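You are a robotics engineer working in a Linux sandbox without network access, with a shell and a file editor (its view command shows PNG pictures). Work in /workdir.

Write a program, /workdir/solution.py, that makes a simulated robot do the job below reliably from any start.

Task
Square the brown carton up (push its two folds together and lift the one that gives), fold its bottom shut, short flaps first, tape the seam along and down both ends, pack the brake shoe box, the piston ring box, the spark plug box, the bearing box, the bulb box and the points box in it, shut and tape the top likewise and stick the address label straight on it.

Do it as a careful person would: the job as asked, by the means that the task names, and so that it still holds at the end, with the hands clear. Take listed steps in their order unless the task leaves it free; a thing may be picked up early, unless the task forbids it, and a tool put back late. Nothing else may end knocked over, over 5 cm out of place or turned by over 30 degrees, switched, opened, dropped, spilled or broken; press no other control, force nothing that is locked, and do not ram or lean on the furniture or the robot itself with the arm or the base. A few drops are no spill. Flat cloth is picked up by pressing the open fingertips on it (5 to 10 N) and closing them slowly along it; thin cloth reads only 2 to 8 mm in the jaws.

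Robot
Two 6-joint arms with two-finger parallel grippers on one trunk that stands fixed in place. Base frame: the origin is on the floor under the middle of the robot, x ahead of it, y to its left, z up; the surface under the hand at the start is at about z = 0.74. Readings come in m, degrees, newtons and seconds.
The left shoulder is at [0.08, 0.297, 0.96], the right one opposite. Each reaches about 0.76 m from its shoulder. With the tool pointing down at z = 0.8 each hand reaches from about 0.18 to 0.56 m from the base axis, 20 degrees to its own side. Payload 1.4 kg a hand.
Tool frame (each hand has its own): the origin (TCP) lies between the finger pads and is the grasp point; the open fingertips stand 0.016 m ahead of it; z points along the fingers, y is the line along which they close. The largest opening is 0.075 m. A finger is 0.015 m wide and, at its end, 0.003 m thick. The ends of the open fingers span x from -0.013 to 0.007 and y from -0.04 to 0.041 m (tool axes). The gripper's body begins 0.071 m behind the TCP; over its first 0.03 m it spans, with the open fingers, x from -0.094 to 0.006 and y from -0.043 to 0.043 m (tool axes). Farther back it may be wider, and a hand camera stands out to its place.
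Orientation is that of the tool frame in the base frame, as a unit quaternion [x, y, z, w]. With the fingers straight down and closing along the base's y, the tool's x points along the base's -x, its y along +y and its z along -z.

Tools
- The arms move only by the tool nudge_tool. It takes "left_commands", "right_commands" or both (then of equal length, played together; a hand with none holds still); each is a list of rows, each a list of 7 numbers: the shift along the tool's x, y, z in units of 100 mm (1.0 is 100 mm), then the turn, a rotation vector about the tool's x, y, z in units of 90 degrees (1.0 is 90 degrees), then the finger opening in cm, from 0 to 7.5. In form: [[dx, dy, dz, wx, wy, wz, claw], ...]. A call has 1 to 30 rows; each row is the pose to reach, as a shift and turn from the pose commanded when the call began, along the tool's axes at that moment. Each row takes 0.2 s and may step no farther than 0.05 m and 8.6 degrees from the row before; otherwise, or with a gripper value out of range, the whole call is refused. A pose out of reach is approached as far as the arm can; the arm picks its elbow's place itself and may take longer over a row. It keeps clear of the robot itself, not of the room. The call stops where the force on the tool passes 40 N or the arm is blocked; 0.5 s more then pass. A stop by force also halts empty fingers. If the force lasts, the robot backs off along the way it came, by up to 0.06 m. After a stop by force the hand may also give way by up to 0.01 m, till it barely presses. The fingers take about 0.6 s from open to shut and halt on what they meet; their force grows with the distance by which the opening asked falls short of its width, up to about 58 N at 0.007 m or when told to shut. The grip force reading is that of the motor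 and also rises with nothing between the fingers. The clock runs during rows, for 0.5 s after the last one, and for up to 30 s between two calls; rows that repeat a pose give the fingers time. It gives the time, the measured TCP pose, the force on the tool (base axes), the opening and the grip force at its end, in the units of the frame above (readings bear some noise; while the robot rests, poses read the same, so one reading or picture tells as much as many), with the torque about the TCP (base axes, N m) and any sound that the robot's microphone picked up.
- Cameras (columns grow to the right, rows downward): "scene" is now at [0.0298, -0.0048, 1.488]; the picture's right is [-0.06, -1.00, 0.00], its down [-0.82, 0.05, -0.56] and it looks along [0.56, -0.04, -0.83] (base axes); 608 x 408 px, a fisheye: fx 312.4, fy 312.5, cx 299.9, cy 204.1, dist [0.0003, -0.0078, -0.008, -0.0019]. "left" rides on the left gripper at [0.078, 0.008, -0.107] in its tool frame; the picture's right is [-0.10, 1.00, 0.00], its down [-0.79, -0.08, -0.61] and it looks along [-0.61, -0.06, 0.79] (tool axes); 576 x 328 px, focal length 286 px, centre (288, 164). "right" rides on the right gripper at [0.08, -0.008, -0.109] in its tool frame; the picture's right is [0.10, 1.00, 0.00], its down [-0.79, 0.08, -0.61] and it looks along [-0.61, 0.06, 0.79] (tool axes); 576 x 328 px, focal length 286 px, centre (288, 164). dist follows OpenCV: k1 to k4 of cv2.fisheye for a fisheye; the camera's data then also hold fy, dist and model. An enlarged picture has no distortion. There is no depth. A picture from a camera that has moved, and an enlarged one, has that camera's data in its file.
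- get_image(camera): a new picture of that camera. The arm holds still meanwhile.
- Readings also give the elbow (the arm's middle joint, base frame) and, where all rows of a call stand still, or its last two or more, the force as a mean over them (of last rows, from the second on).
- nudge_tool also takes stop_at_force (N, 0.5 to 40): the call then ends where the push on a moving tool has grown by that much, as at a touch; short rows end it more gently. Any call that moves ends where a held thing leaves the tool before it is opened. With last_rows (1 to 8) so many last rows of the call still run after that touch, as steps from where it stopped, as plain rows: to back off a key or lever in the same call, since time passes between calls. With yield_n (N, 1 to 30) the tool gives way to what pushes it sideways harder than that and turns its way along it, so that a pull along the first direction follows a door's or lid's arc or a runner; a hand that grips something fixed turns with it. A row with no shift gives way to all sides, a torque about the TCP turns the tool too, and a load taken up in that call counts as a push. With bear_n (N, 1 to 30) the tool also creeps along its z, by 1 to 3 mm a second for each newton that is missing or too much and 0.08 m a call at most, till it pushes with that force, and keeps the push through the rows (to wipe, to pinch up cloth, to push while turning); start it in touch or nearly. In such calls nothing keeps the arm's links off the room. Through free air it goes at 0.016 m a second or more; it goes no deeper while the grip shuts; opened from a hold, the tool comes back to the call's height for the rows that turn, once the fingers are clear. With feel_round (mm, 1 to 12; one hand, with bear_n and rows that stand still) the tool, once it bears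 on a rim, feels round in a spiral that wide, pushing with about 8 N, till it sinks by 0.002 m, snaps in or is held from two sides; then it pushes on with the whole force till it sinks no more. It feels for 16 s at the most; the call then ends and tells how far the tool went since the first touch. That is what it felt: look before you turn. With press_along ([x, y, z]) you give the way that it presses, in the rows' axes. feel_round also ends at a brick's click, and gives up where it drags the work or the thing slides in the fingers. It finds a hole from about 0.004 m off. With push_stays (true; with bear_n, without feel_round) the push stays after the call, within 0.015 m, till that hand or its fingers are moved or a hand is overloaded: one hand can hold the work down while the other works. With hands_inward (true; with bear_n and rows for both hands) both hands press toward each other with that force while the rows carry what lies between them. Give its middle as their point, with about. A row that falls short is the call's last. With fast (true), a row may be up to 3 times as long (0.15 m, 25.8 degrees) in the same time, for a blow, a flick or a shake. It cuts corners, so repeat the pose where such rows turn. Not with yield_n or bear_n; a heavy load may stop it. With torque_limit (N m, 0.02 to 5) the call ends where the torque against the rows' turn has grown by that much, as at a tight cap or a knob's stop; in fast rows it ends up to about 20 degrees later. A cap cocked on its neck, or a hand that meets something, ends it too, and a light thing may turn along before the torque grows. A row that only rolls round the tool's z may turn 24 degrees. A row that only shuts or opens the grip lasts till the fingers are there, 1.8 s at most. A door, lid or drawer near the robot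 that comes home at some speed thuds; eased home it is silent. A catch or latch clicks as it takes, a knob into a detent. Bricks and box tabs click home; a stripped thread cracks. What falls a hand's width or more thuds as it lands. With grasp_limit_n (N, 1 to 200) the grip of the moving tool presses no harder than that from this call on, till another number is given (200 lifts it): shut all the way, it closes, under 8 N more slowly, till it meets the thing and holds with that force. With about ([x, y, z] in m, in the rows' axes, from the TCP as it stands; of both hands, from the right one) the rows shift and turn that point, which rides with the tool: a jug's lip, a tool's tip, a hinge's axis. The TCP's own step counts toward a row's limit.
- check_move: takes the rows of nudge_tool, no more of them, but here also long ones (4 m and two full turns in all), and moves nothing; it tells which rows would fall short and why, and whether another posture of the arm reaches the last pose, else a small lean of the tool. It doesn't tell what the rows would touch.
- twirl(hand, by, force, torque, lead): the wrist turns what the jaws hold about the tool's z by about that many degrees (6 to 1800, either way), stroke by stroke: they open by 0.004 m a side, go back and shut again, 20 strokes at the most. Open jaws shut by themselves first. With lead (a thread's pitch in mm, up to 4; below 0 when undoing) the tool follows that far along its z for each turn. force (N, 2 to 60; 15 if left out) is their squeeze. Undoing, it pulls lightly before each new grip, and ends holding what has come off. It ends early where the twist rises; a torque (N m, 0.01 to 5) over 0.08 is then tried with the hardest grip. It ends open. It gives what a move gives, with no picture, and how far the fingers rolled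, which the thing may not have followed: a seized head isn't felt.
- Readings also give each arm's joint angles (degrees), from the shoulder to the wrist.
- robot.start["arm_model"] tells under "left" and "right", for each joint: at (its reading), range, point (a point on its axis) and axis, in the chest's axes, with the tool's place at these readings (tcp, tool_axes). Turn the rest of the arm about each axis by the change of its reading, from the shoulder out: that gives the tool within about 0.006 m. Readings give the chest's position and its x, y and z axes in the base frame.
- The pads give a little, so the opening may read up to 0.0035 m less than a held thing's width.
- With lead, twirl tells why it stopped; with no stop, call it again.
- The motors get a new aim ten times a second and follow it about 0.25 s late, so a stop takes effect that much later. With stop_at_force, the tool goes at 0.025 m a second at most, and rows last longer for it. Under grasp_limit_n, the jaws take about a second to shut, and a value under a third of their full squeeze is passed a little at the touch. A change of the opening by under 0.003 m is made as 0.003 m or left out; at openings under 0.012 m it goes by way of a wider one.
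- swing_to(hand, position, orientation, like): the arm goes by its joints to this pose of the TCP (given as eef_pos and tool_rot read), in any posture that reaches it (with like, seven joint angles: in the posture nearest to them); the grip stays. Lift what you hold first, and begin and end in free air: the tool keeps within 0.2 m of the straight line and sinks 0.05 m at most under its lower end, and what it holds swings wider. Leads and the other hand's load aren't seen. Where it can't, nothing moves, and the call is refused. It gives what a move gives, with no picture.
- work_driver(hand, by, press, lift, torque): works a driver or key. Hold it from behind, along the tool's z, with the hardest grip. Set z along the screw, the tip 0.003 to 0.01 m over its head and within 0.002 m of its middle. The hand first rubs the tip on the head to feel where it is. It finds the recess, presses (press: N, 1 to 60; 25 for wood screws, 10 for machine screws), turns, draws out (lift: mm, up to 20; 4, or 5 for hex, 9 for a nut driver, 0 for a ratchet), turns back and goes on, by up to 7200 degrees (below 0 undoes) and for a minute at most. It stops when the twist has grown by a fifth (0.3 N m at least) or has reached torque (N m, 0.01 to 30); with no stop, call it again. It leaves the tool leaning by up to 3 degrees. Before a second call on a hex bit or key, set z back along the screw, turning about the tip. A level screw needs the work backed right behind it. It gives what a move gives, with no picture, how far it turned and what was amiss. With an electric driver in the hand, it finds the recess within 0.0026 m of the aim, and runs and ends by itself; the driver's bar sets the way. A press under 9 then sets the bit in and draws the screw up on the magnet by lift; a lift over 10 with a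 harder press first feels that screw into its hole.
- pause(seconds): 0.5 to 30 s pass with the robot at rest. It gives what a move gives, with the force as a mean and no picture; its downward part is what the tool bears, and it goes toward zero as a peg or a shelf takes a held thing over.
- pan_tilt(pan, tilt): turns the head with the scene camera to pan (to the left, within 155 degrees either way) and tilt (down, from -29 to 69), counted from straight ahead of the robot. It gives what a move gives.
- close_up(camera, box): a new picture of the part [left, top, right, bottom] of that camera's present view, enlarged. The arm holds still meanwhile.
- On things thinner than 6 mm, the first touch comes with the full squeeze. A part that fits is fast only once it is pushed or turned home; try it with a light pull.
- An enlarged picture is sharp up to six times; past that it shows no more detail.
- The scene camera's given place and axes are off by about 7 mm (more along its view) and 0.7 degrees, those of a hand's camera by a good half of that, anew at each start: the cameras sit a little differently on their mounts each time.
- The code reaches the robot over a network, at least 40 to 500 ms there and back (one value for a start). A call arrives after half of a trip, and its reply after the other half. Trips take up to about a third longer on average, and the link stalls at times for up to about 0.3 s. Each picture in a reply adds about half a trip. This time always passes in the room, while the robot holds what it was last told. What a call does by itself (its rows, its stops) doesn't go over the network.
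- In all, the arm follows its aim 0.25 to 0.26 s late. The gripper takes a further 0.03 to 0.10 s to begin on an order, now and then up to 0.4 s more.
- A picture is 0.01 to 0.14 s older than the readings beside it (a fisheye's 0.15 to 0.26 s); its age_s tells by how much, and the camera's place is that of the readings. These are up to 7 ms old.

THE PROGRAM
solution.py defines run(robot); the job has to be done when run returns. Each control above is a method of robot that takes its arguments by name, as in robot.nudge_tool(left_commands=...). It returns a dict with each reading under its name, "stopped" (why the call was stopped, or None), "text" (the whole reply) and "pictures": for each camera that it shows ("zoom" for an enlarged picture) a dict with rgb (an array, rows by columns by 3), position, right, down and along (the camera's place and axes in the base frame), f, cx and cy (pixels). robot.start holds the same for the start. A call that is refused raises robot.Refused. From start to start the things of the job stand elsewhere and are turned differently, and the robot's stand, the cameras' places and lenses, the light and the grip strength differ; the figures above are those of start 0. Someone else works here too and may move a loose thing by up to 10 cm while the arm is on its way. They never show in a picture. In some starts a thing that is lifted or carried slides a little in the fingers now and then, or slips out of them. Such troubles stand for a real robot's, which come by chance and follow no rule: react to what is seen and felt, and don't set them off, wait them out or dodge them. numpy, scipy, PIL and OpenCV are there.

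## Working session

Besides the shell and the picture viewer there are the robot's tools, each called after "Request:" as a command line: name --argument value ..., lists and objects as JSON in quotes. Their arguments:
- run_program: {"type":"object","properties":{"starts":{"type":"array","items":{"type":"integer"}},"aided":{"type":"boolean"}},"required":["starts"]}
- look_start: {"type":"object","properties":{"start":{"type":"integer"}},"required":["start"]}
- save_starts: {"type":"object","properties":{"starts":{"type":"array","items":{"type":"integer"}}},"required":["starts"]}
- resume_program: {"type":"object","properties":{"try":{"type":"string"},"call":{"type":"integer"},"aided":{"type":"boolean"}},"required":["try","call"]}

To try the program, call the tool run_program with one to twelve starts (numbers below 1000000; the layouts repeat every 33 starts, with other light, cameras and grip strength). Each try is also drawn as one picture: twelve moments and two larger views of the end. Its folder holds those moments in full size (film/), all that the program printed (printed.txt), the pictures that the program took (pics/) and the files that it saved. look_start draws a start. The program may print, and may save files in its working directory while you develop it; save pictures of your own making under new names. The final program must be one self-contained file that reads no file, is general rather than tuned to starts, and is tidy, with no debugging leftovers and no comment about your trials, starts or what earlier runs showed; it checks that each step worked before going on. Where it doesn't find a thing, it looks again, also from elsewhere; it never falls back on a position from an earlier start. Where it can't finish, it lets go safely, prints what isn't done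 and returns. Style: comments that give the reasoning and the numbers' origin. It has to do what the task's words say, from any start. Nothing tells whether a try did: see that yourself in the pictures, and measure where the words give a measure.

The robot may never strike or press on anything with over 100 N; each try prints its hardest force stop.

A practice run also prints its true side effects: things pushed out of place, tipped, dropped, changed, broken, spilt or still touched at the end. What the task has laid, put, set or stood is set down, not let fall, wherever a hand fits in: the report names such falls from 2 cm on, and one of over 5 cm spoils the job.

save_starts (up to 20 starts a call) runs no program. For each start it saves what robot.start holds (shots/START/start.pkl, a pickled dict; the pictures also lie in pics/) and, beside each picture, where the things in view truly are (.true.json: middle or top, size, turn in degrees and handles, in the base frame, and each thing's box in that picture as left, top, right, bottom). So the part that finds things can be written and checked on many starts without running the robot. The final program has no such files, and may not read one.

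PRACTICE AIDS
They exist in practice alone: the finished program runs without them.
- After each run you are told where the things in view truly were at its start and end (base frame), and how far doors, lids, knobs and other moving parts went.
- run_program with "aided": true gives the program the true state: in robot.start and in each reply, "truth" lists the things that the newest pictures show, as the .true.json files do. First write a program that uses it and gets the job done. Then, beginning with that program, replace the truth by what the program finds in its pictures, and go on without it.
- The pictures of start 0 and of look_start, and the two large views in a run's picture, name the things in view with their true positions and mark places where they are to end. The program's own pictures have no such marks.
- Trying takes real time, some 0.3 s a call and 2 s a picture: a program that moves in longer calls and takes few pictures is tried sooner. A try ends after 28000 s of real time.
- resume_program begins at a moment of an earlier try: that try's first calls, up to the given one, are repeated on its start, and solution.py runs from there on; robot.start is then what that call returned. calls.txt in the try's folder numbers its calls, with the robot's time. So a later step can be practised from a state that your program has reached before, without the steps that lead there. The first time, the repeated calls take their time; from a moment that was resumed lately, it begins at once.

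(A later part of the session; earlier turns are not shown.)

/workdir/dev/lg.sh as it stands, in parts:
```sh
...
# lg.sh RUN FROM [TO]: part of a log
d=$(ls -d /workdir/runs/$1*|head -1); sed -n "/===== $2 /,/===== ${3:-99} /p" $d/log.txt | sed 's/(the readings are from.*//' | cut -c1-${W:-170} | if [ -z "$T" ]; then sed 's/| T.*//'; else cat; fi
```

Request:
run_program --starts '[35,37,38,40,43,45,47,50]' --aided true

```text
start 35: the program ran to its end; ended at 1636 s after 843 calls; force stops 0; side effects: pk carton right top is still touched; pk points does not stay where it was left; pk shoes does not stay where it was left; pk bearing does not stay where it was left; pk rings does not stay where it was left; pk bulb does not stay where it was left; picture: runs/099_start35/film.png
truly, at the start (base frame, m): brown carton middle [0.47, -0.02, 0.742], turned -87.0 degrees; brake shoe box middle [0.732, 0.26, 0.758], turned 60.0 degrees; brown carton inside top [0.425, -0.022, 0.818], turned -87.0 degrees; piston ring box middle [0.749, 0.058, 0.749], turned 79.0 degrees; spark plug box middle [0.492, 0.28, 0.753], turned 49.0 degrees; bearing box middle [0.592, 0.182, 0.751], turned -28.0 degrees; bulb box middle [0.473, 0.189, 0.759], turned 166.0 degrees; points box middle [0.681, 0.402, 0.752], turned -51.0 degrees; address label middle [0.767, -0.427, 0.815], turned -77.0 degrees; brown carton back bottom flap middle [0.387, -0.174, 0.751], turned to 0.0 degrees (shut 90.0, open 0.0); brown carton front bottom flap middle [0.381, -0.024, 0.742], turned to 0.0 degrees (shut 90.0, open 0.0); brown carton left bottom flap middle [0.383, 0.011, 0.748], turned to 0.0 degrees (shut 90.0, open 0.0); brown carton back wall middle [0.476, -0.17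, 0.751], turned to 178.0 degrees (shut 90.0, open 0.0); brown carton left wall middle [0.468, 0.015, 0.748], turned to 2.0 degrees (shut 90.0, open 0.0); brown carton back top flap middle [0.565, -0.166, 0.751], turned to 0.0 degrees (shut 90.0, open 0.0); brown carton front top flap middle [0.558, -0.016, 0.742], turned to 0.0 degrees (shut 90.0, open 0.0)
truly, at the end (base frame, m): brown carton middle [0.63, -0.278, 0.929], turned -117.0 degrees; brake shoe box middle [0.546, -0.299, 0.877], turned -1.0 degrees; piston ring box middle [0.533, -0.21, 0.841], turned 65.0 degrees; spark plug box middle [0.525, -0.322, 0.902], turned -1.0 degrees; bearing box middle [0.536, -0.226, 0.828], turned 65.0 degrees; bulb box middle [0.551, -0.268, 0.842], turned 179.0 degrees; address label middle [0.767, -0.427, 0.815], turned -77.0 degrees; brown carton right top flap middle [0.504, -0.303, 1.052], turned to -54.5 degrees (shut 90.0, open 0.0); brown carton right wall middle [0.524, -0.342, 0.99], turned to 88.0 degrees (shut 90.0, open 0.0); brown carton right bottom flap middle [0.542, -0.358, 0.935], turned to 89.7 degrees (shut 90.0, open 0.0); brown carton back top flap middle [0.469, -0.204, 0.929], turned to 1.1 degrees (shut 90.0, open 0.0); brown carton back wall middle [0.484, -0.276, 0.88], turned to 92.0 degrees (shut 90.0, open 0.0); brown carton front top flap middle [0.615, -0.206, 0.978], turned to -0.3 degrees (shut 90.0, open 0.0); brown carton back bottom flap middle [0.529, -0.319, 0.865], turned to 89.9 degrees (shut 90.0, open 0.0); brown carton front bottom flap middle [0.603, -0.319, 0.888], turned to 89.9 degrees (shut 90.0, open 0.0); brown carton left top flap middle [0.572, -0.197, 0.875], turned to 89.8 degrees (shut 90.0, open 0.0)
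truly, parts that move: brown carton back bottom flap turns from 90 (shut) to 0 (open) degrees: 0 at the start, -1.6 to 90.4 on the way, 89.9 at the end; brown carton front bottom flap turns from 90 (shut) to 0 (open) degrees: 0 at the start, -1.2 to 90.4 on the way, 89.9 at the end; brown carton left bottom flap turns from 90 (shut) to 0 (open) degrees: 0 at the start, 0 to 157.5 on the way, 89.8 at the end; brown carton back wall turns from 90 (shut) to 0 (open) degrees: 178 at the start, 45 to 178 on the way, 92 at the end; brown carton left wall turns from 90 (shut) to 0 (open) degrees: 2 at the start, 2 to 135 on the way, 87.8 at the end; brown carton back top flap turns from 90 (shut) to 0 (open) degrees: 0 at the start, 0 to 2.1 on the way, 1.1 at the end; brown carton front top flap turns from 90 (shut) to 0 (open) degrees: 0 at the start, -0.6 to 0.5 on the way, -0.3 at the end; brown carton left top flap turns from 90 (shut) to 0 (open) degrees: 0 at the start, 0 to 152.4 on the way, 89.8 at the end
the tape has not been laid in one piece; trying again
the points box is not in the hand; trying again
the brake shoe box is not in the hand; trying again
stopped in row 6 (left hand): the held thing left the tool; the commanded pose is now the measured one; trying again
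the carton is not to be seen; trying again
the carton is not to be seen; trying again
the carton is not to be seen; trying again
Stopped: the carton is not to be seen. Not done: folding the short top flaps, folding the long top flaps, taping the top, sticking on the label, putting the tape gun back
calls 843 t 1636.0 real 1798

start 37: the program ran to its end; ended at 596 s after 373 calls; force stops 1, the hardest at 40 N; side effects: pk carton right bottom is still touched; picture: runs/099_start37/film.png
truly, at the start (base frame, m): brake shoe box middle [0.725, 0.493, 0.758], turned 98.0 degrees; brown carton inside top [0.483, 0.155, 0.818], turned -90.0 degrees; piston ring box middle [0.717, 0.002, 0.749], turned 22.0 degrees; spark plug box middle [0.578, 0.334, 0.753], turned 83.0 degrees; bearing box middle [0.688, 0.346, 0.751], turned -96.0 degrees; bulb box middle [0.42, 0.503, 0.759], turned -20.0 degrees; points box middle [0.414, 0.425, 0.752], turned 125.0 degrees; address label middle [0.643, -0.325, 0.815], turned -90.0 degrees; brown carton left bottom flap middle [0.443, 0.19, 0.748], turned to 0.0 degrees (shut 90.0, open 0.0); brown carton back bottom flap middle [0.439, 0.005, 0.751], turned to 0.0 degrees (shut 90.0, open 0.0); brown carton front bottom flap middle [0.439, 0.155, 0.742], turned to 0.0 degrees (shut 90.0, open 0.0); brown carton right bottom flap middle [0.443, -0.03, 0.744], turned to -0.0 degrees (shut 90.0, open 0.0); brown carton left wall middle [0.528, 0.19, 0.748], turned to 2.0 degrees (shut 90.0, open 0.0); brown carton back wall middle [0.528, 0.005, 0.751], turned to 178.0 degrees (shut 90.0, open 0.0); brown carton left top flap middle [0.613, 0.19, 0.748], turned to 0.0 degrees (shut 90.0, open 0.0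); brown carton front top flap middle [0.617, 0.155, 0.742], turned to 0.0 degrees (shut 90.0, open 0.0)
truly, at the end (base frame, m): brown carton middle [0.485, -0.194, 0.989], turned -91.0 degrees; brake shoe box middle [0.725, 0.493, 0.758], turned 98.0 degrees; brown carton inside top [0.532, -0.182, 1.064], turned -91.0 degrees; piston ring box middle [0.717, 0.002, 0.749], turned 22.0 degrees; spark plug box middle [0.522, 0.479, 0.753], turned 12.0 degrees; bearing box middle [0.688, 0.346, 0.751], turned -96.0 degrees; bulb box middle [0.42, 0.503, 0.759], turned -20.0 degrees; points box middle [0.438, 0.585, 0.752], turned -137.0 degrees; address label middle [0.643, -0.325, 0.815], turned -90.0 degrees; brown carton right bottom flap middle [0.51, -0.3, 1.12], turned to -9.1 degrees (shut 90.0, open 0.0); brown carton right wall middle [0.55, -0.308, 1.046], turned to 83.3 degrees (shut 90.0, open 0.0); brown carton front bottom flap middle [0.442, -0.18, 1.066], turned to -1.4 degrees (shut 90.0, open 0.0); brown carton back bottom flap middle [0.577, -0.187, 1.14], turned to 0.6 degrees (shut 90.0, open 0.0); brown carton back wall middle [0.619, -0.201, 1.064], turned to 96.7 degrees (shut 90.0, open 0.0); brown carton right top flap middle [0.59, -0.321, 0.972], turned to 0.9 degrees (shut 90.0, open 0.0); brown carton left bottom flap middle [0.514, -0.095, 1.078], turned to 33.2 degrees (shut 90.0, open 0.0)
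truly, parts that move: brown carton left bottom flap turns from 90 (shut) to 0 (open) degrees: 0 at the start, -0.2 to 68.2 on the way, 33.2 at the end; brown carton back bottom flap turns from 90 (shut) to 0 (open) degrees: 0 at the start, -2 to 0.6 on the way, 0.6 at the end; brown carton front bottom flap turns from 90 (shut) to 0 (open) degrees: 0 at the start, -2.1 to 0.5 on the way, -1.4 at the end; brown carton right bottom flap turns from 90 (shut) to 0 (open) degrees: -0 at the start, -9.1 to 20 on the way, -9.1 at the end; brown carton left wall turns from 90 (shut) to 0 (open) degrees: 2 at the start, 2 to 135 on the way, 87.5 at the end; brown carton back wall turns from 90 (shut) to 0 (open) degrees: 178 at the start, 45 to 178 on the way, 96.7 at the end; brown carton left top flap turns from 90 (shut) to 0 (open) degrees: 0 at the start, 0 to 0.2 on the way, 0.2 at the end; brown carton front top flap turns from 90 (shut) to 0 (open) degrees: 0 at the start, -0.5 to 0.8 on the way, -0.5 at the end
the spark plug box is not to be seen; trying again
the spark plug box is not to be seen; trying again
stopped in row 19 (left hand): the force on the tool passed its limit at 40 N (the readings are from after the stop); the commanded pose is now the measured one; trying again
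stopped in row 15 (right hand): the held thing left the tool; the commanded pose is now the measured one; trying again
the carton is not to be seen; trying again
the carton is not to be seen; trying again
Stopped: the carton is not to be seen. Not done: folding the short bottom flaps, folding the long bottom flaps, taping the bottom, laying the carton down, standing it upright, packing the boxes, folding the short top flaps, folding the long top flaps, taping the top, sticking on the label, putting the tape gun back
calls 373 t 595.5 real 720

start 38: the program ran to its end; ended at 1198 s after 580 calls; force stops 0; side effects: points box was let fall 2 cm into its place; picture: runs/099_start38/film.png
truly, at the start (base frame, m): brake shoe box middle [0.629, 0.398, 0.758], turned 78.0 degrees; brown carton inside top [0.438, 0.046, 0.818], turned -111.0 degrees; piston ring box middle [0.698, 0.112, 0.749], turned 132.0 degrees; spark plug box middle [0.458, 0.372, 0.753], turned 19.0 degrees; bearing box middle [0.36, 0.402, 0.751], turned -19.0 degrees; bulb box middle [0.34, 0.277, 0.759], turned -109.0 degrees; points box middle [0.635, 0.245, 0.752], turned 132.0 degrees; address label middle [0.598, -0.497, 0.815], turned -92.0 degrees; brown carton back bottom flap middle [0.343, -0.079, 0.751], turned to 0.0 degrees (shut 90.0, open 0.0); brown carton front bottom flap middle [0.397, 0.061, 0.742], turned to 0.0 degrees (shut 90.0, open 0.0); brown carton back wall middle [0.426, -0.11, 0.751], turned to 178.0 degrees (shut 90.0, open 0.0); brown carton left bottom flap middle [0.413, 0.093, 0.748], turned to 0.0 degrees (shut 90.0, open 0.0); brown carton left wall middle [0.492, 0.062, 0.748], turned to 2.0 degrees (shut 90.0, open 0.0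); brown carton back top flap middle [0.509, -0.142, 0.751], turned to 0.0 degrees (shut 90.0, open 0.0); brown carton front top flap middle [0.562, -0.002, 0.742], turned to 0.0 degrees (shut 90.0, open 0.0); brown carton left top flap middle [0.571, 0.032, 0.748], turned to 0.0 degrees (shut 90.0, open 0.0)
truly, at the end (base frame, m): brown carton middle [0.489, 0.049, 0.792], turned -80.0 degrees; brake shoe box middle [0.41, 0.001, 0.764], turned 10.0 degrees; brown carton inside top [0.413, 0.035, 0.748], turned -80.0 degrees; piston ring box middle [0.389, 0.028, 0.814], turned -169.0 degrees; spark plug box middle [0.407, -0.05, 0.76], turned -1.0 degrees; bearing box middle [0.383, 0.028, 0.794], turned -78.0 degrees; bulb box middle [0.386, 0.053, 0.765], turned -173.0 degrees; points box middle [0.362, 0.107, 0.759], turned -169.0 degrees; address label middle [0.598, -0.497, 0.815], turned -92.0 degrees; red tape gun middle [0.359, -0.364, 0.769], turned -58.0 degrees; brown carton right top flap middle [0.426, -0.041, 0.839], turned to 90.8 degrees (shut 90.0, open 0.0); brown carton right wall middle [0.434, -0.078, 0.792], turned to 87.6 degrees (shut 90.0, open 0.0); brown carton left top flap middle [0.402, 0.105, 0.837], turned to 92.8 degrees (shut 90.0, open 0.0); steel plate middle [0.443, 0.59, 0.753], turned -80.0 degrees; brown carton back top flap middle [0.34, 0.015, 0.881], turned to 1.5 degrees (shut 90.0, open 0.0); brown carton front top flap middle [0.488, 0.049, 0.881], turned to 0.3 degrees (shut 90.0, open 0.0)
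truly, parts that move: brown carton back bottom flap turns from 90 (shut) to 0 (open) degrees: 0 at the start, -1.1 to 90.3 on the way, 90.1 at the end; brown carton front bottom flap turns from 90 (shut) to 0 (open) degrees: 0 at the start, -1.4 to 90.4 on the way, 90.2 at the end; brown carton back wall turns from 90 (shut) to 0 (open) degrees: 178 at the start, 45 to 178 on the way, 92.4 at the end; brown carton left bottom flap turns from 90 (shut) to 0 (open) degrees: 0 at the start, 0 to 158.2 on the way, 89.7 at the end; brown carton left wall turns from 90 (shut) to 0 (open) degrees: 2 at the start, 2 to 135 on the way, 87.6 at the end; brown carton back top flap turns from 90 (shut) to 0 (open) degrees: 0 at the start, 0 to 2.1 on the way, 1.5 at the end; brown carton front top flap turns from 90 (shut) to 0 (open) degrees: 0 at the start, -0.5 to 0.4 on the way, 0.3 at the end; brown carton left top flap turns from 90 (shut) to 0 (open) degrees: 0 at the start, 0 to 152.6 on the way, 92.8 at the end
a short flap has not stayed down; trying again
a short flap has not stayed down; trying again
a short flap has not stayed down; trying again
Stopped: a short flap has not stayed down. Not done: folding the short top flaps, folding the long top flaps, taping the top, sticking on the label, putting the tape gun back
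calls 580 t 1198.3 real 1196

start 40: the program ran to its end; ended at 430 s after 256 calls; force stops 0; side effects: pk carton right bottom is still touched; picture: runs/099_start40/film.png
truly, at the start (base frame, m): brown carton middle [0.491, -0.001, 0.742], turned -92.0 degrees; brake shoe box middle [0.67, 0.36, 0.758], turned 144.0 degrees; brown carton inside top [0.446, 0.0, 0.818], turned -92.0 degrees; piston ring box middle [0.435, 0.284, 0.749], turned 30.0 degrees; spark plug box middle [0.415, 0.168, 0.753], turned -40.0 degrees; bearing box middle [0.543, 0.404, 0.751], turned 94.0 degrees; bulb box middle [0.456, 0.389, 0.759], turned -78.0 degrees; points box middle [0.672, 0.2, 0.752], turned -51.0 degrees; address label middle [0.652, -0.493, 0.815], turned -95.0 degrees; brown carton left bottom flap middle [0.407, 0.037, 0.748], turned to 0.0 degrees (shut 90.0, open 0.0); brown carton back bottom flap middle [0.398, -0.148, 0.751], turned to 0.0 degrees (shut 90.0, open 0.0); brown carton front bottom flap middle [0.402, 0.002, 0.742], turned to 0.0 degrees (shut 90.0, open 0.0); brown carton left wall middle [0.492, 0.034, 0.748], turned to 2.0 degrees (shut 90.0, open 0.0); brown carton back wall middle [0.486, -0.151, 0.751], turned to 178.0 degrees (shut 90.0, open 0.0); brown carton left top flap middle [0.576, 0.032, 0.748], turned to 0.0 degrees (shut 90.0, open 0.0); brown carton front top flap middle [0.579, -0.003, 0.742], turned to 0.0 degrees (shut 90.0, open 0.0)
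truly, at the end (base frame, m): brown carton middle [0.509, -0.221, 0.961], turned -94.0 degrees; brake shoe box middle [0.67, 0.36, 0.758], turned 144.0 degrees; brown carton inside top [0.557, -0.197, 1.032], turned -94.0 degrees; piston ring box middle [0.4, 0.361, 0.749], turned 15.0 degrees; spark plug box middle [0.401, 0.467, 0.753], turned 29.0 degrees; bearing box middle [0.543, 0.404, 0.751], turned 94.0 degrees; bulb box middle [0.456, 0.389, 0.759], turned -78.0 degrees; points box middle [0.415, 0.286, 0.752], turned 180.0 degrees; address label middle [0.652, -0.493, 0.815], turned -95.0 degrees; brown carton right bottom flap middle [0.53, -0.301, 1.109], turned to -16.7 degrees (shut 90.0, open 0.0); brown carton right wall middle [0.57, -0.32, 1.037], turned to 87.4 degrees (shut 90.0, open 0.0); brown carton front bottom flap middle [0.468, -0.19, 1.033], turned to -1.3 degrees (shut 90.0, open 0.0); brown carton back bottom flap middle [0.605, -0.179, 1.105], turned to -1.4 degrees (shut 90.0, open 0.0); brown carton back wall middle [0.645, -0.21, 1.032], turned to 92.6 degrees (shut 90.0, open 0.0); brown carton right top flap middle [0.608, -0.35, 0.968], turned to -0.1 degrees (shut 90.0, open 0.0); brown carton left bottom flap middle [0.56, -0.131, 1.006], turned to 91.4 degrees (shut 90.0, open 0.0)
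truly, parts that move: brown carton left bottom flap turns from 90 (shut) to 0 (open) degrees: 0 at the start, 0 to 153.4 on the way, 91.4 at the end; brown carton back bottom flap turns from 90 (shut) to 0 (open) degrees: 0 at the start, -2.2 to 1.4 on the way, -1.4 at the end; brown carton front bottom flap turns from 90 (shut) to 0 (open) degrees: 0 at the start, -2.6 to 0.5 on the way, -1.3 at the end; brown carton left wall turns from 90 (shut) to 0 (open) degrees: 2 at the start, 2 to 135 on the way, 87.4 at the end; brown carton back wall turns from 90 (shut) to 0 (open) degrees: 178 at the start, 45 to 178 on the way, 92.6 at the end; brown carton left top flap turns from 90 (shut) to 0 (open) degrees: 0 at the start, 0 to 0 on the way, 0 at the end; brown carton front top flap turns from 90 (shut) to 0 (open) degrees: 0 at the start, -6.9 to 0.2 on the way, -6.9 at the end; brown carton back top flap turns from 90 (shut) to 0 (open) degrees: 0 at the start, 0 to 6.9 on the way, 6.9 at the end
the carton is not to be seen; trying again
the carton is not to be seen; trying again
the carton is not to be seen; trying again
Stopped: the carton is not to be seen. Not done: folding the short bottom flaps, folding the long bottom flaps, taping the bottom, laying the carton down, standing it upright, packing the boxes, folding the short top flaps, folding the long top flaps, taping the top, sticking on the label, putting the tape gun back
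calls 256 t 430.0 real 543

start 43: the program ran to its end; ended at 1513 s after 1083 calls; force stops 0; side effects: none; picture: runs/099_start43/film.png
truly, at the start (base frame, m): brown carton middle [0.464, 0.086, 0.742], turned -99.0 degrees; brake shoe box middle [0.387, 0.326, 0.758], turned -57.0 degrees; brown carton inside top [0.42, 0.093, 0.818], turned -99.0 degrees; piston ring box middle [0.558, 0.271, 0.749], turned 4.0 degrees; spark plug box middle [0.695, 0.276, 0.753], turned -90.0 degrees; bearing box middle [0.673, 0.413, 0.751], turned 94.0 degrees; bulb box middle [0.442, 0.528, 0.759], turned 35.0 degrees; points box middle [0.514, 0.413, 0.752], turned -67.0 degrees; address label middle [0.692, -0.375, 0.815], turned -90.0 degrees; brown carton back bottom flap middle [0.354, -0.048, 0.751], turned to 0.0 degrees (shut 90.0, open 0.0); brown carton left bottom flap middle [0.386, 0.134, 0.748], turned to 0.0 degrees (shut 90.0, open 0.0); brown carton back wall middle [0.442, -0.062, 0.751], turned to 178.0 degrees (shut 90.0, open 0.0); brown carton left wall middle [0.47, 0.121, 0.748], turned to 2.0 degrees (shut 90.0, open 0.0); brown carton front bottom flap middle [0.377, 0.1, 0.742], turned to 0.0 degrees (shut 90.0, open 0.0); brown carton back top flap middle [0.529, -0.075, 0.751], turned to 0.0 degrees (shut 90.0, open 0.0); brown carton left top flap middle [0.554, 0.108, 0.748], turned to 0.0 degrees (shut 90.0, open 0.0)
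truly, at the end (base frame, m): brown carton middle [0.469, 0.086, 0.792], turned -87.0 degrees; brake shoe box middle [0.378, 0.049, 0.764], turned 8.0 degrees; brown carton inside top [0.393, 0.082, 0.748], turned -87.0 degrees; piston ring box middle [0.368, 0.459, 0.749], turned -146.0 degrees; spark plug box middle [0.417, 0.371, 0.753], turned 14.0 degrees; bearing box middle [0.673, 0.413, 0.751], turned 94.0 degrees; bulb box middle [0.367, 0.101, 0.765], turned 6.0 degrees; points box middle [0.357, 0.153, 0.759], turned 10.0 degrees; address label middle [0.692, -0.375, 0.815], turned -90.0 degrees; brown carton left top flap middle [0.387, 0.19, 0.877], turned to -0.0 degrees (shut 90.0, open 0.0); red tape gun middle [0.365, -0.277, 0.769], turned -52.0 degrees; brown carton right top flap middle [0.399, -0.033, 0.877], turned to 0.2 degrees (shut 90.0, open 0.0); brown carton front top flap middle [0.469, 0.086, 0.881], turned to 0.4 degrees (shut 90.0, open 0.0); brown carton left wall middle [0.387, 0.19, 0.792], turned to 87.4 degrees (shut 90.0, open 0.0); label feeder middle [0.718, -0.375, 0.777], turned -90.0 degrees; brown carton right wall middle [0.399, -0.033, 0.792], turned to 87.4 degrees (shut 90.0, open 0.0)
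truly, parts that move: brown carton back bottom flap turns from 90 (shut) to 0 (open) degrees: 0 at the start, -3.1 to 90.3 on the way, 90.1 at the end; brown carton left bottom flap turns from 90 (shut) to 0 (open) degrees: 0 at the start, 0 to 154.2 on the way, 89.8 at the end; brown carton back wall turns from 90 (shut) to 0 (open) degrees: 178 at the start, 45 to 178 on the way, 92.6 at the end; brown carton left wall turns from 90 (shut) to 0 (open) degrees: 2 at the start, 2 to 135 on the way, 87.4 at the end; brown carton front bottom flap turns from 90 (shut) to 0 (open) degrees: 0 at the start, -2 to 90.3 on the way, 90.2 at the end; brown carton back top flap turns from 90 (shut) to 0 (open) degrees: 0 at the start, -0.6 to 2 on the way, 0.1 at the end; brown carton left top flap turns from 90 (shut) to 0 (open) degrees: 0 at the start, 0 to 0 on the way, -0 at the end; brown carton front top flap turns from 90 (shut) to 0 (open) degrees: 0 at the start, -0.7 to 1.2 on the way, 0.4 at the end
the spark plug box is not to be seen; trying again
the spark plug box is not to be seen; trying again
the spark plug box is not to be seen; trying again
the spark plug box is not to be seen; trying again
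the spark plug box is not to be seen; trying again
the spark plug box is not to be seen; trying again
the spark plug box is not to be seen; trying again
the spark plug box is not to be seen; trying again
the spark plug box is not to be seen; trying again
the spark plug box is not to be seen; trying again
the spark plug box is not to be seen; trying again
the spark plug box is not to be seen; trying again
the spark plug box is not to be seen; trying again
the spark plug box is not to be seen; trying again
the spark plug box is not to be seen; trying again
Stopped: the spark plug box is not to be seen. Not done: packing the boxes, folding the short top flaps, folding the long top flaps, taping the top, sticking on the label, putting the tape gun back
calls 1083 t 1512.5 real 1625

start 45: the program ran to its end; ended at 689 s after 330 calls; force stops 0; side effects: pk carton right bottom is still touched; picture: runs/099_start45/film.png
truly, at the start (base frame, m): brake shoe box middle [0.701, 0.342, 0.758], turned -92.0 degrees; brown carton inside top [0.457, 0.102, 0.818], turned -110.0 degrees; piston ring box middle [0.329, 0.297, 0.749], turned 8.0 degrees; spark plug box middle [0.437, 0.347, 0.753], turned -145.0 degrees; bearing box middle [0.548, 0.272, 0.751], turned -22.0 degrees; bulb box middle [0.441, 0.262, 0.759], turned -177.0 degrees; points box middle [0.664, 0.02, 0.752], turned -126.0 degrees; address label middle [0.586, -0.444, 0.815], turned -97.0 degrees; brown carton back bottom flap middle [0.365, -0.024, 0.751], turned to 0.0 degrees (shut 90.0, open 0.0); brown carton left bottom flap middle [0.431, 0.149, 0.748], turned to 0.0 degrees (shut 90.0, open 0.0); brown carton back wall middle [0.448, -0.054, 0.751], turned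 to 178.0 degrees (shut 90.0, open 0.0); brown carton front bottom flap middle [0.416, 0.117, 0.742], turned to 0.0 degrees (shut 90.0, open 0.0); brown carton left wall middle [0.511, 0.12, 0.748], turned to 2.0 degrees (shut 90.0, open 0.0); brown carton back top flap middle [0.532, -0.085, 0.751], turned to 0.0 degrees (shut 90.0, open 0.0); brown carton left top flap middle [0.591, 0.09, 0.748], turned to 0.0 degrees (shut 90.0, open 0.0); red tape gun middle [0.499, -0.273, 0.769], turned 6.0 degrees
truly, at the end (base frame, m): brown carton middle [0.496, -0.208, 0.975], turned -92.0 degrees; brake shoe box middle [0.701, 0.342, 0.758], turned -92.0 degrees; brown carton inside top [0.545, -0.197, 1.048], turned -92.0 degrees; piston ring box middle [0.423, 0.428, 0.749], turned 102.0 degrees; spark plug box middle [0.521, 0.44, 0.753], turned -167.0 degrees; bearing box middle [0.334, 0.452, 0.751], turned 13.0 degrees; bulb box middle [0.339, 0.365, 0.759], turned 178.0 degrees; points box middle [0.428, 0.51, 0.752], turned 14.0 degrees; address label middle [0.586, -0.444, 0.815], turned -97.0 degrees; brown carton right bottom flap middle [0.524, -0.306, 1.104], turned to -4.0 degrees (shut 90.0, open 0.0); brown carton front bottom flap middle [0.456, -0.194, 1.053], turned to -1.4 degrees (shut 90.0, open 0.0); brown carton right wall middle [0.562, -0.317, 1.028], turned to 87.4 degrees (shut 90.0, open 0.0); brown carton back bottom flap middle [0.595, -0.192, 1.123], turned to -1.4 degrees (shut 90.0, open 0.0); brown carton back wall middle [0.633, -0.207, 1.044], turned to 92.6 degrees (shut 90.0, open 0.0); brown carton left bottom flap middle [0.546, -0.128, 1.034], turned to 95.9 degrees (shut 90.0, open 0.0); brown carton right top flap middle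 [0.599, -0.331, 0.953], turned to 0.4 degrees (shut 90.0, open 0.0)
truly, parts that move: brown carton back bottom flap turns from 90 (shut) to 0 (open) degrees: 0 at the start, -2.5 to 0.1 on the way, -1.4 at the end; brown carton left bottom flap turns from 90 (shut) to 0 (open) degrees: 0 at the start, 0 to 152.1 on the way, 95.9 at the end; brown carton back wall turns from 90 (shut) to 0 (open) degrees: 178 at the start, 45 to 178 on the way, 92.6 at the end; brown carton front bottom flap turns from 90 (shut) to 0 (open) degrees: 0 at the start, -1.9 to 0.4 on the way, -1.4 at the end; brown carton left wall turns from 90 (shut) to 0 (open) degrees: 2 at the start, 2 to 135 on the way, 87.4 at the end; brown carton back top flap turns from 90 (shut) to 0 (open) degrees: 0 at the start, 0 to 7.4 on the way, 7.4 at the end; brown carton left top flap turns from 90 (shut) to 0 (open) degrees: 0 at the start, 0 to 0.1 on the way, 0.1 at the end; brown carton front top flap turns from 90 (shut) to 0 (open) degrees: 0 at the start, -7 to 0.1 on the way, -7 at the end
the carton is not to be seen; trying again
the carton is not to be seen; trying again
the carton is not to be seen; trying again
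Stopped: the carton is not to be seen. Not done: folding the short bottom flaps, folding the long bottom flaps, taping the bottom, laying the carton down, standing it upright, packing the boxes, folding the short top flaps, folding the long top flaps, taping the top, sticking on the label, putting the tape gun back
calls 330 t 688.5 real 748

start 47: the program ran to its end; ended at 2184 s after 1079 calls; force stops 1, the hardest at 49 N; side effects: pk label is still touched; pk label does not stay where it was left; picture: runs/099_start47/film.png
truly, at the start (base frame, m): brown carton middle [0.383, 0.077, 0.742], turned -77.0 degrees; brake shoe box middle [0.527, 0.4, 0.758], turned 1.0 degrees; brown carton inside top [0.339, 0.067, 0.818], turned -77.0 degrees; piston ring box middle [0.52, 0.306, 0.749], turned 87.0 degrees; spark plug box middle [0.401, 0.445, 0.753], turned -42.0 degrees; bearing box middle [0.609, 0.11, 0.751], turned 81.0 degrees; bulb box middle [0.339, 0.272, 0.759], turned 37.0 degrees; points box middle [0.701, 0.329, 0.752], turned -59.0 degrees; address label middle [0.456, -0.399, 0.815], turned -85.0 degrees; label feeder middle [0.482, -0.397, 0.777], turned -85.0 degrees; brown carton left wall middle [0.375, 0.111, 0.748], turned to 2.0 degrees (shut 90.0, open 0.0); brown carton left bottom flap middle [0.292, 0.092, 0.748], turned to 0.0 degrees (shut 90.0, open 0.0); brown carton left top flap middle [0.458, 0.13, 0.748], turned to 0.0 degrees (shut 90.0, open 0.0); brown carton front bottom flap middle [0.296, 0.057, 0.742], turned to 0.0 degrees (shut 90.0, open 0.0); red tape gun middle [0.49, -0.223, 0.769], turned 7.0 degrees; brown carton front top flap middle [0.47, 0.097, 0.742], turned to 0.0 degrees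 (shut 90.0, open 0.0)
truly, at the end (base frame, m): brown carton middle [0.387, 0.1, 0.792], turned 16.0 degrees; brake shoe box middle [0.442, 0.019, 0.764], turned 108.0 degrees; brown carton inside top [0.408, 0.027, 0.748], turned 16.0 degrees; piston ring box middle [0.416, 0.004, 0.814], turned 108.0 degrees; spark plug box middle [0.492, 0.027, 0.76], turned 97.0 degrees; bearing box middle [0.415, 0.002, 0.794], turned -162.0 degrees; bulb box middle [0.393, 0.002, 0.765], turned 104.0 degrees; points box middle [0.345, -0.021, 0.759], turned 111.0 degrees; address label middle [0.376, -0.471, 1.013], turned 15.0 degrees; label feeder middle [0.482, -0.397, 0.777], turned -85.0 degrees; red tape gun middle [0.331, -0.237, 0.769], turned -68.0 degrees
truly, parts that move: brown carton left wall turns from 90 (shut) to 0 (open) degrees: 2 at the start, 2 to 135 on the way, 87.7 at the end; brown carton left bottom flap turns from 90 (shut) to 0 (open) degrees: 0 at the start, 0 to 157.3 on the way, 89.7 at the end; brown carton left top flap turns from 90 (shut) to 0 (open) degrees: 0 at the start, 0 to 152.3 on the way, 90.3 at the end; brown carton front bottom flap turns from 90 (shut) to 0 (open) degrees: 0 at the start, -0.6 to 90.4 on the way, 90 at the end; brown carton front top flap turns from 90 (shut) to 0 (open) degrees: 0 at the start, -0.6 to 90.3 on the way, 90.3 at the end; brown carton right wall turns from 90 (shut) to 0 (open) degrees: 2 at the start, 2 to 135 on the way, 87.7 at the end; brown carton right bottom flap turns from 90 (shut) to 0 (open) degrees: -0 at the start, -0 to 149.7 on the way, 89.7 at the end; brown carton back top flap turns from 90 (shut) to 0 (open) degrees: 0 at the start, -0.4 to 90.4 on the way, 90.2 at the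 end
stopped in row 7 (left hand): the held thing left the tool; the commanded pose is now the measured one; trying again
the spark plug box has slipped out of the hand; trying again
stopped in row 7 (left hand): the held thing left the tool; the commanded pose is now the measured one; trying again
the carton does not go to its place; trying again
the label has stayed on its feeder; trying again
stopped in row 3 (right hand): the force on the tool passed its limit at 49 N (the readings are from after the stop); the commanded pose is now the measured one; trying again
a pose was out of reach; trying again
Stopped: stopped in row 15 (right hand): the arm was blocked (forearm on something outside); the commanded pose is now the measured one. Not done: sticking on the label, putting the tape gun back
calls 1079 t 2184.0 real 2214

start 50: the program ran to its end; ended at 513 s after 292 calls; force stops 0; side effects: pk carton right bottom is still touched; picture: runs/099_start50/film.png
truly, at the start (base frame, m): brown carton middle [0.528, 0.105, 0.742], turned -90.0 degrees; brake shoe box middle [0.647, 0.413, 0.758], turned 80.0 degrees; brown carton inside top [0.483, 0.105, 0.818], turned -90.0 degrees; piston ring box middle [0.58, 0.277, 0.749], turned -112.0 degrees; spark plug box middle [0.748, 0.395, 0.753], turned 109.0 degrees; bearing box middle [0.477, 0.321, 0.751], turned 9.0 degrees; bulb box middle [0.397, 0.301, 0.759], turned -64.0 degrees; points box middle [0.398, 0.459, 0.752], turned -26.0 degrees; address label middle [0.643, -0.375, 0.815], turned -90.0 degrees; brown carton back bottom flap middle [0.439, -0.045, 0.751], turned to 0.0 degrees (shut 90.0, open 0.0); brown carton right bottom flap middle [0.443, -0.08, 0.744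], turned to -0.0 degrees (shut 90.0, open 0.0); brown carton front bottom flap middle [0.439, 0.105, 0.742], turned to 0.0 degrees (shut 90.0, open 0.0); brown carton left bottom flap middle [0.443, 0.14, 0.748], turned to 0.0 degrees (shut 90.0, open 0.0); brown carton back wall middle [0.528, -0.045, 0.751], turned to 178.0 degrees (shut 90.0, open 0.0); brown carton left wall middle [0.528, 0.14, 0.748], turned to 2.0 degrees (shut 90.0, open 0.0); brown carton back top flap middle [0.617, -0.045, 0.751], turned to 0.0 degrees (shut 90.0, open 0.0)
truly, at the end (base frame, m): brown carton middle [0.504, -0.204, 0.98], turned -97.0 degrees; brake shoe box middle [0.647, 0.413, 0.758], turned 80.0 degrees; brown carton inside top [0.551, -0.192, 1.054], turned -97.0 degrees; piston ring box middle [0.466, 0.51, 0.749], turned -61.0 degrees; spark plug box middle [0.748, 0.395, 0.753], turned 109.0 degrees; bearing box middle [0.405, 0.377, 0.751], turned -91.0 degrees; bulb box middle [0.496, 0.437, 0.759], turned 13.0 degrees; points box middle [0.398, 0.459, 0.752], turned -26.0 degrees; address label middle [0.643, -0.375, 0.815], turned -90.0 degrees; brown carton right bottom flap middle [0.518, -0.302, 1.116], turned to -14.3 degrees (shut 90.0, open 0.0); brown carton right wall middle [0.559, -0.315, 1.043], turned to 87.4 degrees (shut 90.0, open 0.0); brown carton front bottom flap middle [0.462, -0.181, 1.055], turned to -1.4 degrees (shut 90.0, open 0.0); brown carton back bottom flap middle [0.598, -0.186, 1.13], turned to -1.2 degrees (shut 90.0, open 0.0); brown carton back wall middle [0.638, -0.209, 1.055], turned to 92.6 degrees (shut 90.0, open 0.0); brown carton right top flap middle [0.598, -0.337, 0.971], turned to -0.8 degrees (shut 90.0,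 open 0.0); brown carton left bottom flap middle [0.556, -0.123, 1.04], turned to 89.2 degrees (shut 90.0, open 0.0)
truly, parts that move: brown carton back bottom flap turns from 90 (shut) to 0 (open) degrees: 0 at the start, -1.9 to 0.6 on the way, -1.2 at the end; brown carton right bottom flap turns from 90 (shut) to 0 (open) degrees: -0 at the start, -14.7 to 45.9 on the way, -14.3 at the end; brown carton front bottom flap turns from 90 (shut) to 0 (open) degrees: 0 at the start, -1.5 to 0.3 on the way, -1.4 at the end; brown carton left bottom flap turns from 90 (shut) to 0 (open) degrees: 0 at the start, 0 to 151.6 on the way, 89.2 at the end; brown carton back wall turns from 90 (shut) to 0 (open) degrees: 178 at the start, 45 to 178 on the way, 92.6 at the end; brown carton left wall turns from 90 (shut) to 0 (open) degrees: 2 at the start, 2 to 135 on the way, 87.5 at the end; brown carton back top flap turns from 90 (shut) to 0 (open) degrees: 0 at the start, 0 to 7.5 on the way, 7.5 at the end; brown carton left top flap turns from 90 (shut) to 0 (open) degrees: 0 at the start, 0 to 0.1 on the way, 0 at the end
the carton is not to be seen; trying again
the carton is not to be seen; trying again
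the carton is not to be seen; trying again
Stopped: the carton is not to be seen. Not done: folding the short bottom flaps, folding the long bottom flaps, taping the bottom, laying the carton down, standing it upright, packing the boxes, folding the short top flaps, folding the long top flaps, taping the top, sticking on the label, putting the tape gun back
calls 292 t 512.8 real 621
```

```bash
cd /workdir/runs; for s in 35 37 38 40 43 45 47 50; do echo $s; awk '/> fold_short_flaps/{s=1} /===== (5|11) /{s=0} s&&/ carton Carton/{c=$0} s&&/ l .* r /{ if ($0 ~ /F5 .*F5 / && $0 ~ /l[bt]f=/ && p ~ /o(39|40)/) {print c; print p; print $0}; p=$0}' 099_start$s/log.txt | sed 's/\([lr]\) \[[-0-9. ]*\] e/\1/g; s/  */ /g; s/ [fb]bf=9[0-9]//g; s/ [lr]bf=90//g' | awk 'NR%3==2{sub(/\|.*/,"")} {$2="";print}' | head -6 | cut -c1-150; done
```

```text
35
210  carton Carton [ 0.45 0.028 7.5 -2.625 0. 0. 0. 1.25 ] T[0.45 0.032 0.866] y7 t90 rw=87
212  l[ 0 -1 2] r1 o39.9 r[1 1 1] r1 o40.0
213  l[-2 4 2] r0 F5 o0.0 r[-3 2 6] r1 F5 o0.0 | T[0.454 0.029 0.866] y9 t89 lbf=157 rbf=146 rw=87
777  carton Carton [ 0.447 0.03 10.75 1.688 -1.25 0. 0. 1.25 ] T[0.598 0.061 0.792] y10 t90 rw=88
779  l[-1 -2 1] r1 o40.0 r[ 0 0 -1] r1 o40.0
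780  l[-3 2 2] r1 F5 o0.0 r[-12 21 74] r6 F5 o20.5 | T[0.598 0.061 0.792] y10 t90 ltf=152 rtf=60 rw=88
37
38
172  carton Carton [ 0.414 0.038 7.25 -2.625 -5. -3.75 0. -1.25 ] T[0.415 0.042 0.866] y8 t90 rw=87
174  l[-1 -1 1] r1 o39.9 r[-1 1 1] r1 o39.9
175  l[-4 6 2] r1 F5 o0.0 r[ 0 -5 6] r0 F5 o0.0 | T[0.416 0.042 0.866] y8 t90 lbf=158 rbf=152 rw=86
530  carton Carton [ 0.412 0.032 10.25 2.062 -5. -2.5 0. -1.25 ] T[0.564 0.062 0.792] y10 t90 rw=88
531  l[ 0 -1 2] r1 o39.9 r[-1 1 2] r1 o39.9
532  l[-3 1 3] r1 F5 o0.0 r[-2 -1 5] r1 F5 o0.0 | T[0.564 0.062 0.792] y10 t90 ltf=152 rtf=149 rw=88
40
190  carton Carton [ 0.451 0.029 8.75 -3.375 -2.5 -2.5 0. 0. ] T[0.449 0.035 0.866] y9 t90 rw=87
192  l[ 0 -1 1] r1 o39.9 r[ 0 1 -1] r0 o39.9
193  l[4 7 0] r1 F5 o0.0 r[18 30 76] r12 F5 o18.7 | T[0.47 0.04 0.863] y11 t90 lbf=152 rbf=61 rw=86
43
240  carton Carton [ 0.409 0.036 9.25 -2.062 0. 1.25 0. 0. ] T[0.408 0.042 0.866] y10 t90 rw=86
243  l[ 0 0 -1] r1 o39.9 r[-1 0 2] r1 o39.9
244  l[-6 3 2] r1 F5 o0.0 r[-1 -2 7] r0 F5 o0.0 | T[0.408 0.04 0.866] y11 t90 lbf=154 rbf=152 rw=87
45
264  carton Carton [ 0.409 0.031 10.5 -3. -3.75 -2.5 0. 0. ] T[0.409 0.035 0.866] y10 t90 rw=87
266  l[0 0 3] r1 o40.0 r[0 1 2] r0 o40.0
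267  l[ 1 8 -2] r1 F5 o0.0 r[18 33 69] r12 F5 o20.0 | T[0.432 0.042 0.864] y12 t90 lbf=152 rbf=67 rw=86
47
444  carton Carton [ 0.406 0.028 8.25 3.938 -1.25 -1.25 -1.25 -1.25 ] T[0.407 0.021 0.866] y8 t90 rw=95
446  l[ 1 -2 3] r1 o39.9 r[1 0 2] r1 o39.9
447  l[-5 3 2] r1 F5 o0.0 r[-4 -3 5] r1 F5 o0.0 | T[0.405 0.023 0.866] y9 t90 lbf=157 rbf=150 rw=91
836  carton Carton [ 0.405 0.026 6.5 2.438 -2.5 -1.25 1.25 0. ] T[0.556 0.047 0.792] y7 t90 rw=88
838  l[ 0 -1 0] r1 o39.9 r[0 1 1] r1 o39.9
839  l[-6 1 2] r1 F5 o0.0 r[-5 0 5] r2 F5 o0.0 | T[0.556 0.047 0.792] y7 t90 ltf=152 rtf=149 rw=88
50
226  carton Carton [ 0.453 0.034 9.5 -3.375 -2.5 -2.5 0. -1.25 ] T[0.449 0.041 0.866] y9 t90 rw=87
228  l[ 0 -1 2] r1 o39.9 r[ 1 1 -1] r0 o39.7
229  l[ 4 9 -1] r2 F5 o0.0 r[19 20 79] r11 F5 o19.6 | T[0.469 0.05 0.863] y11 t90 lbf=151 rbf=46 rw=86
```

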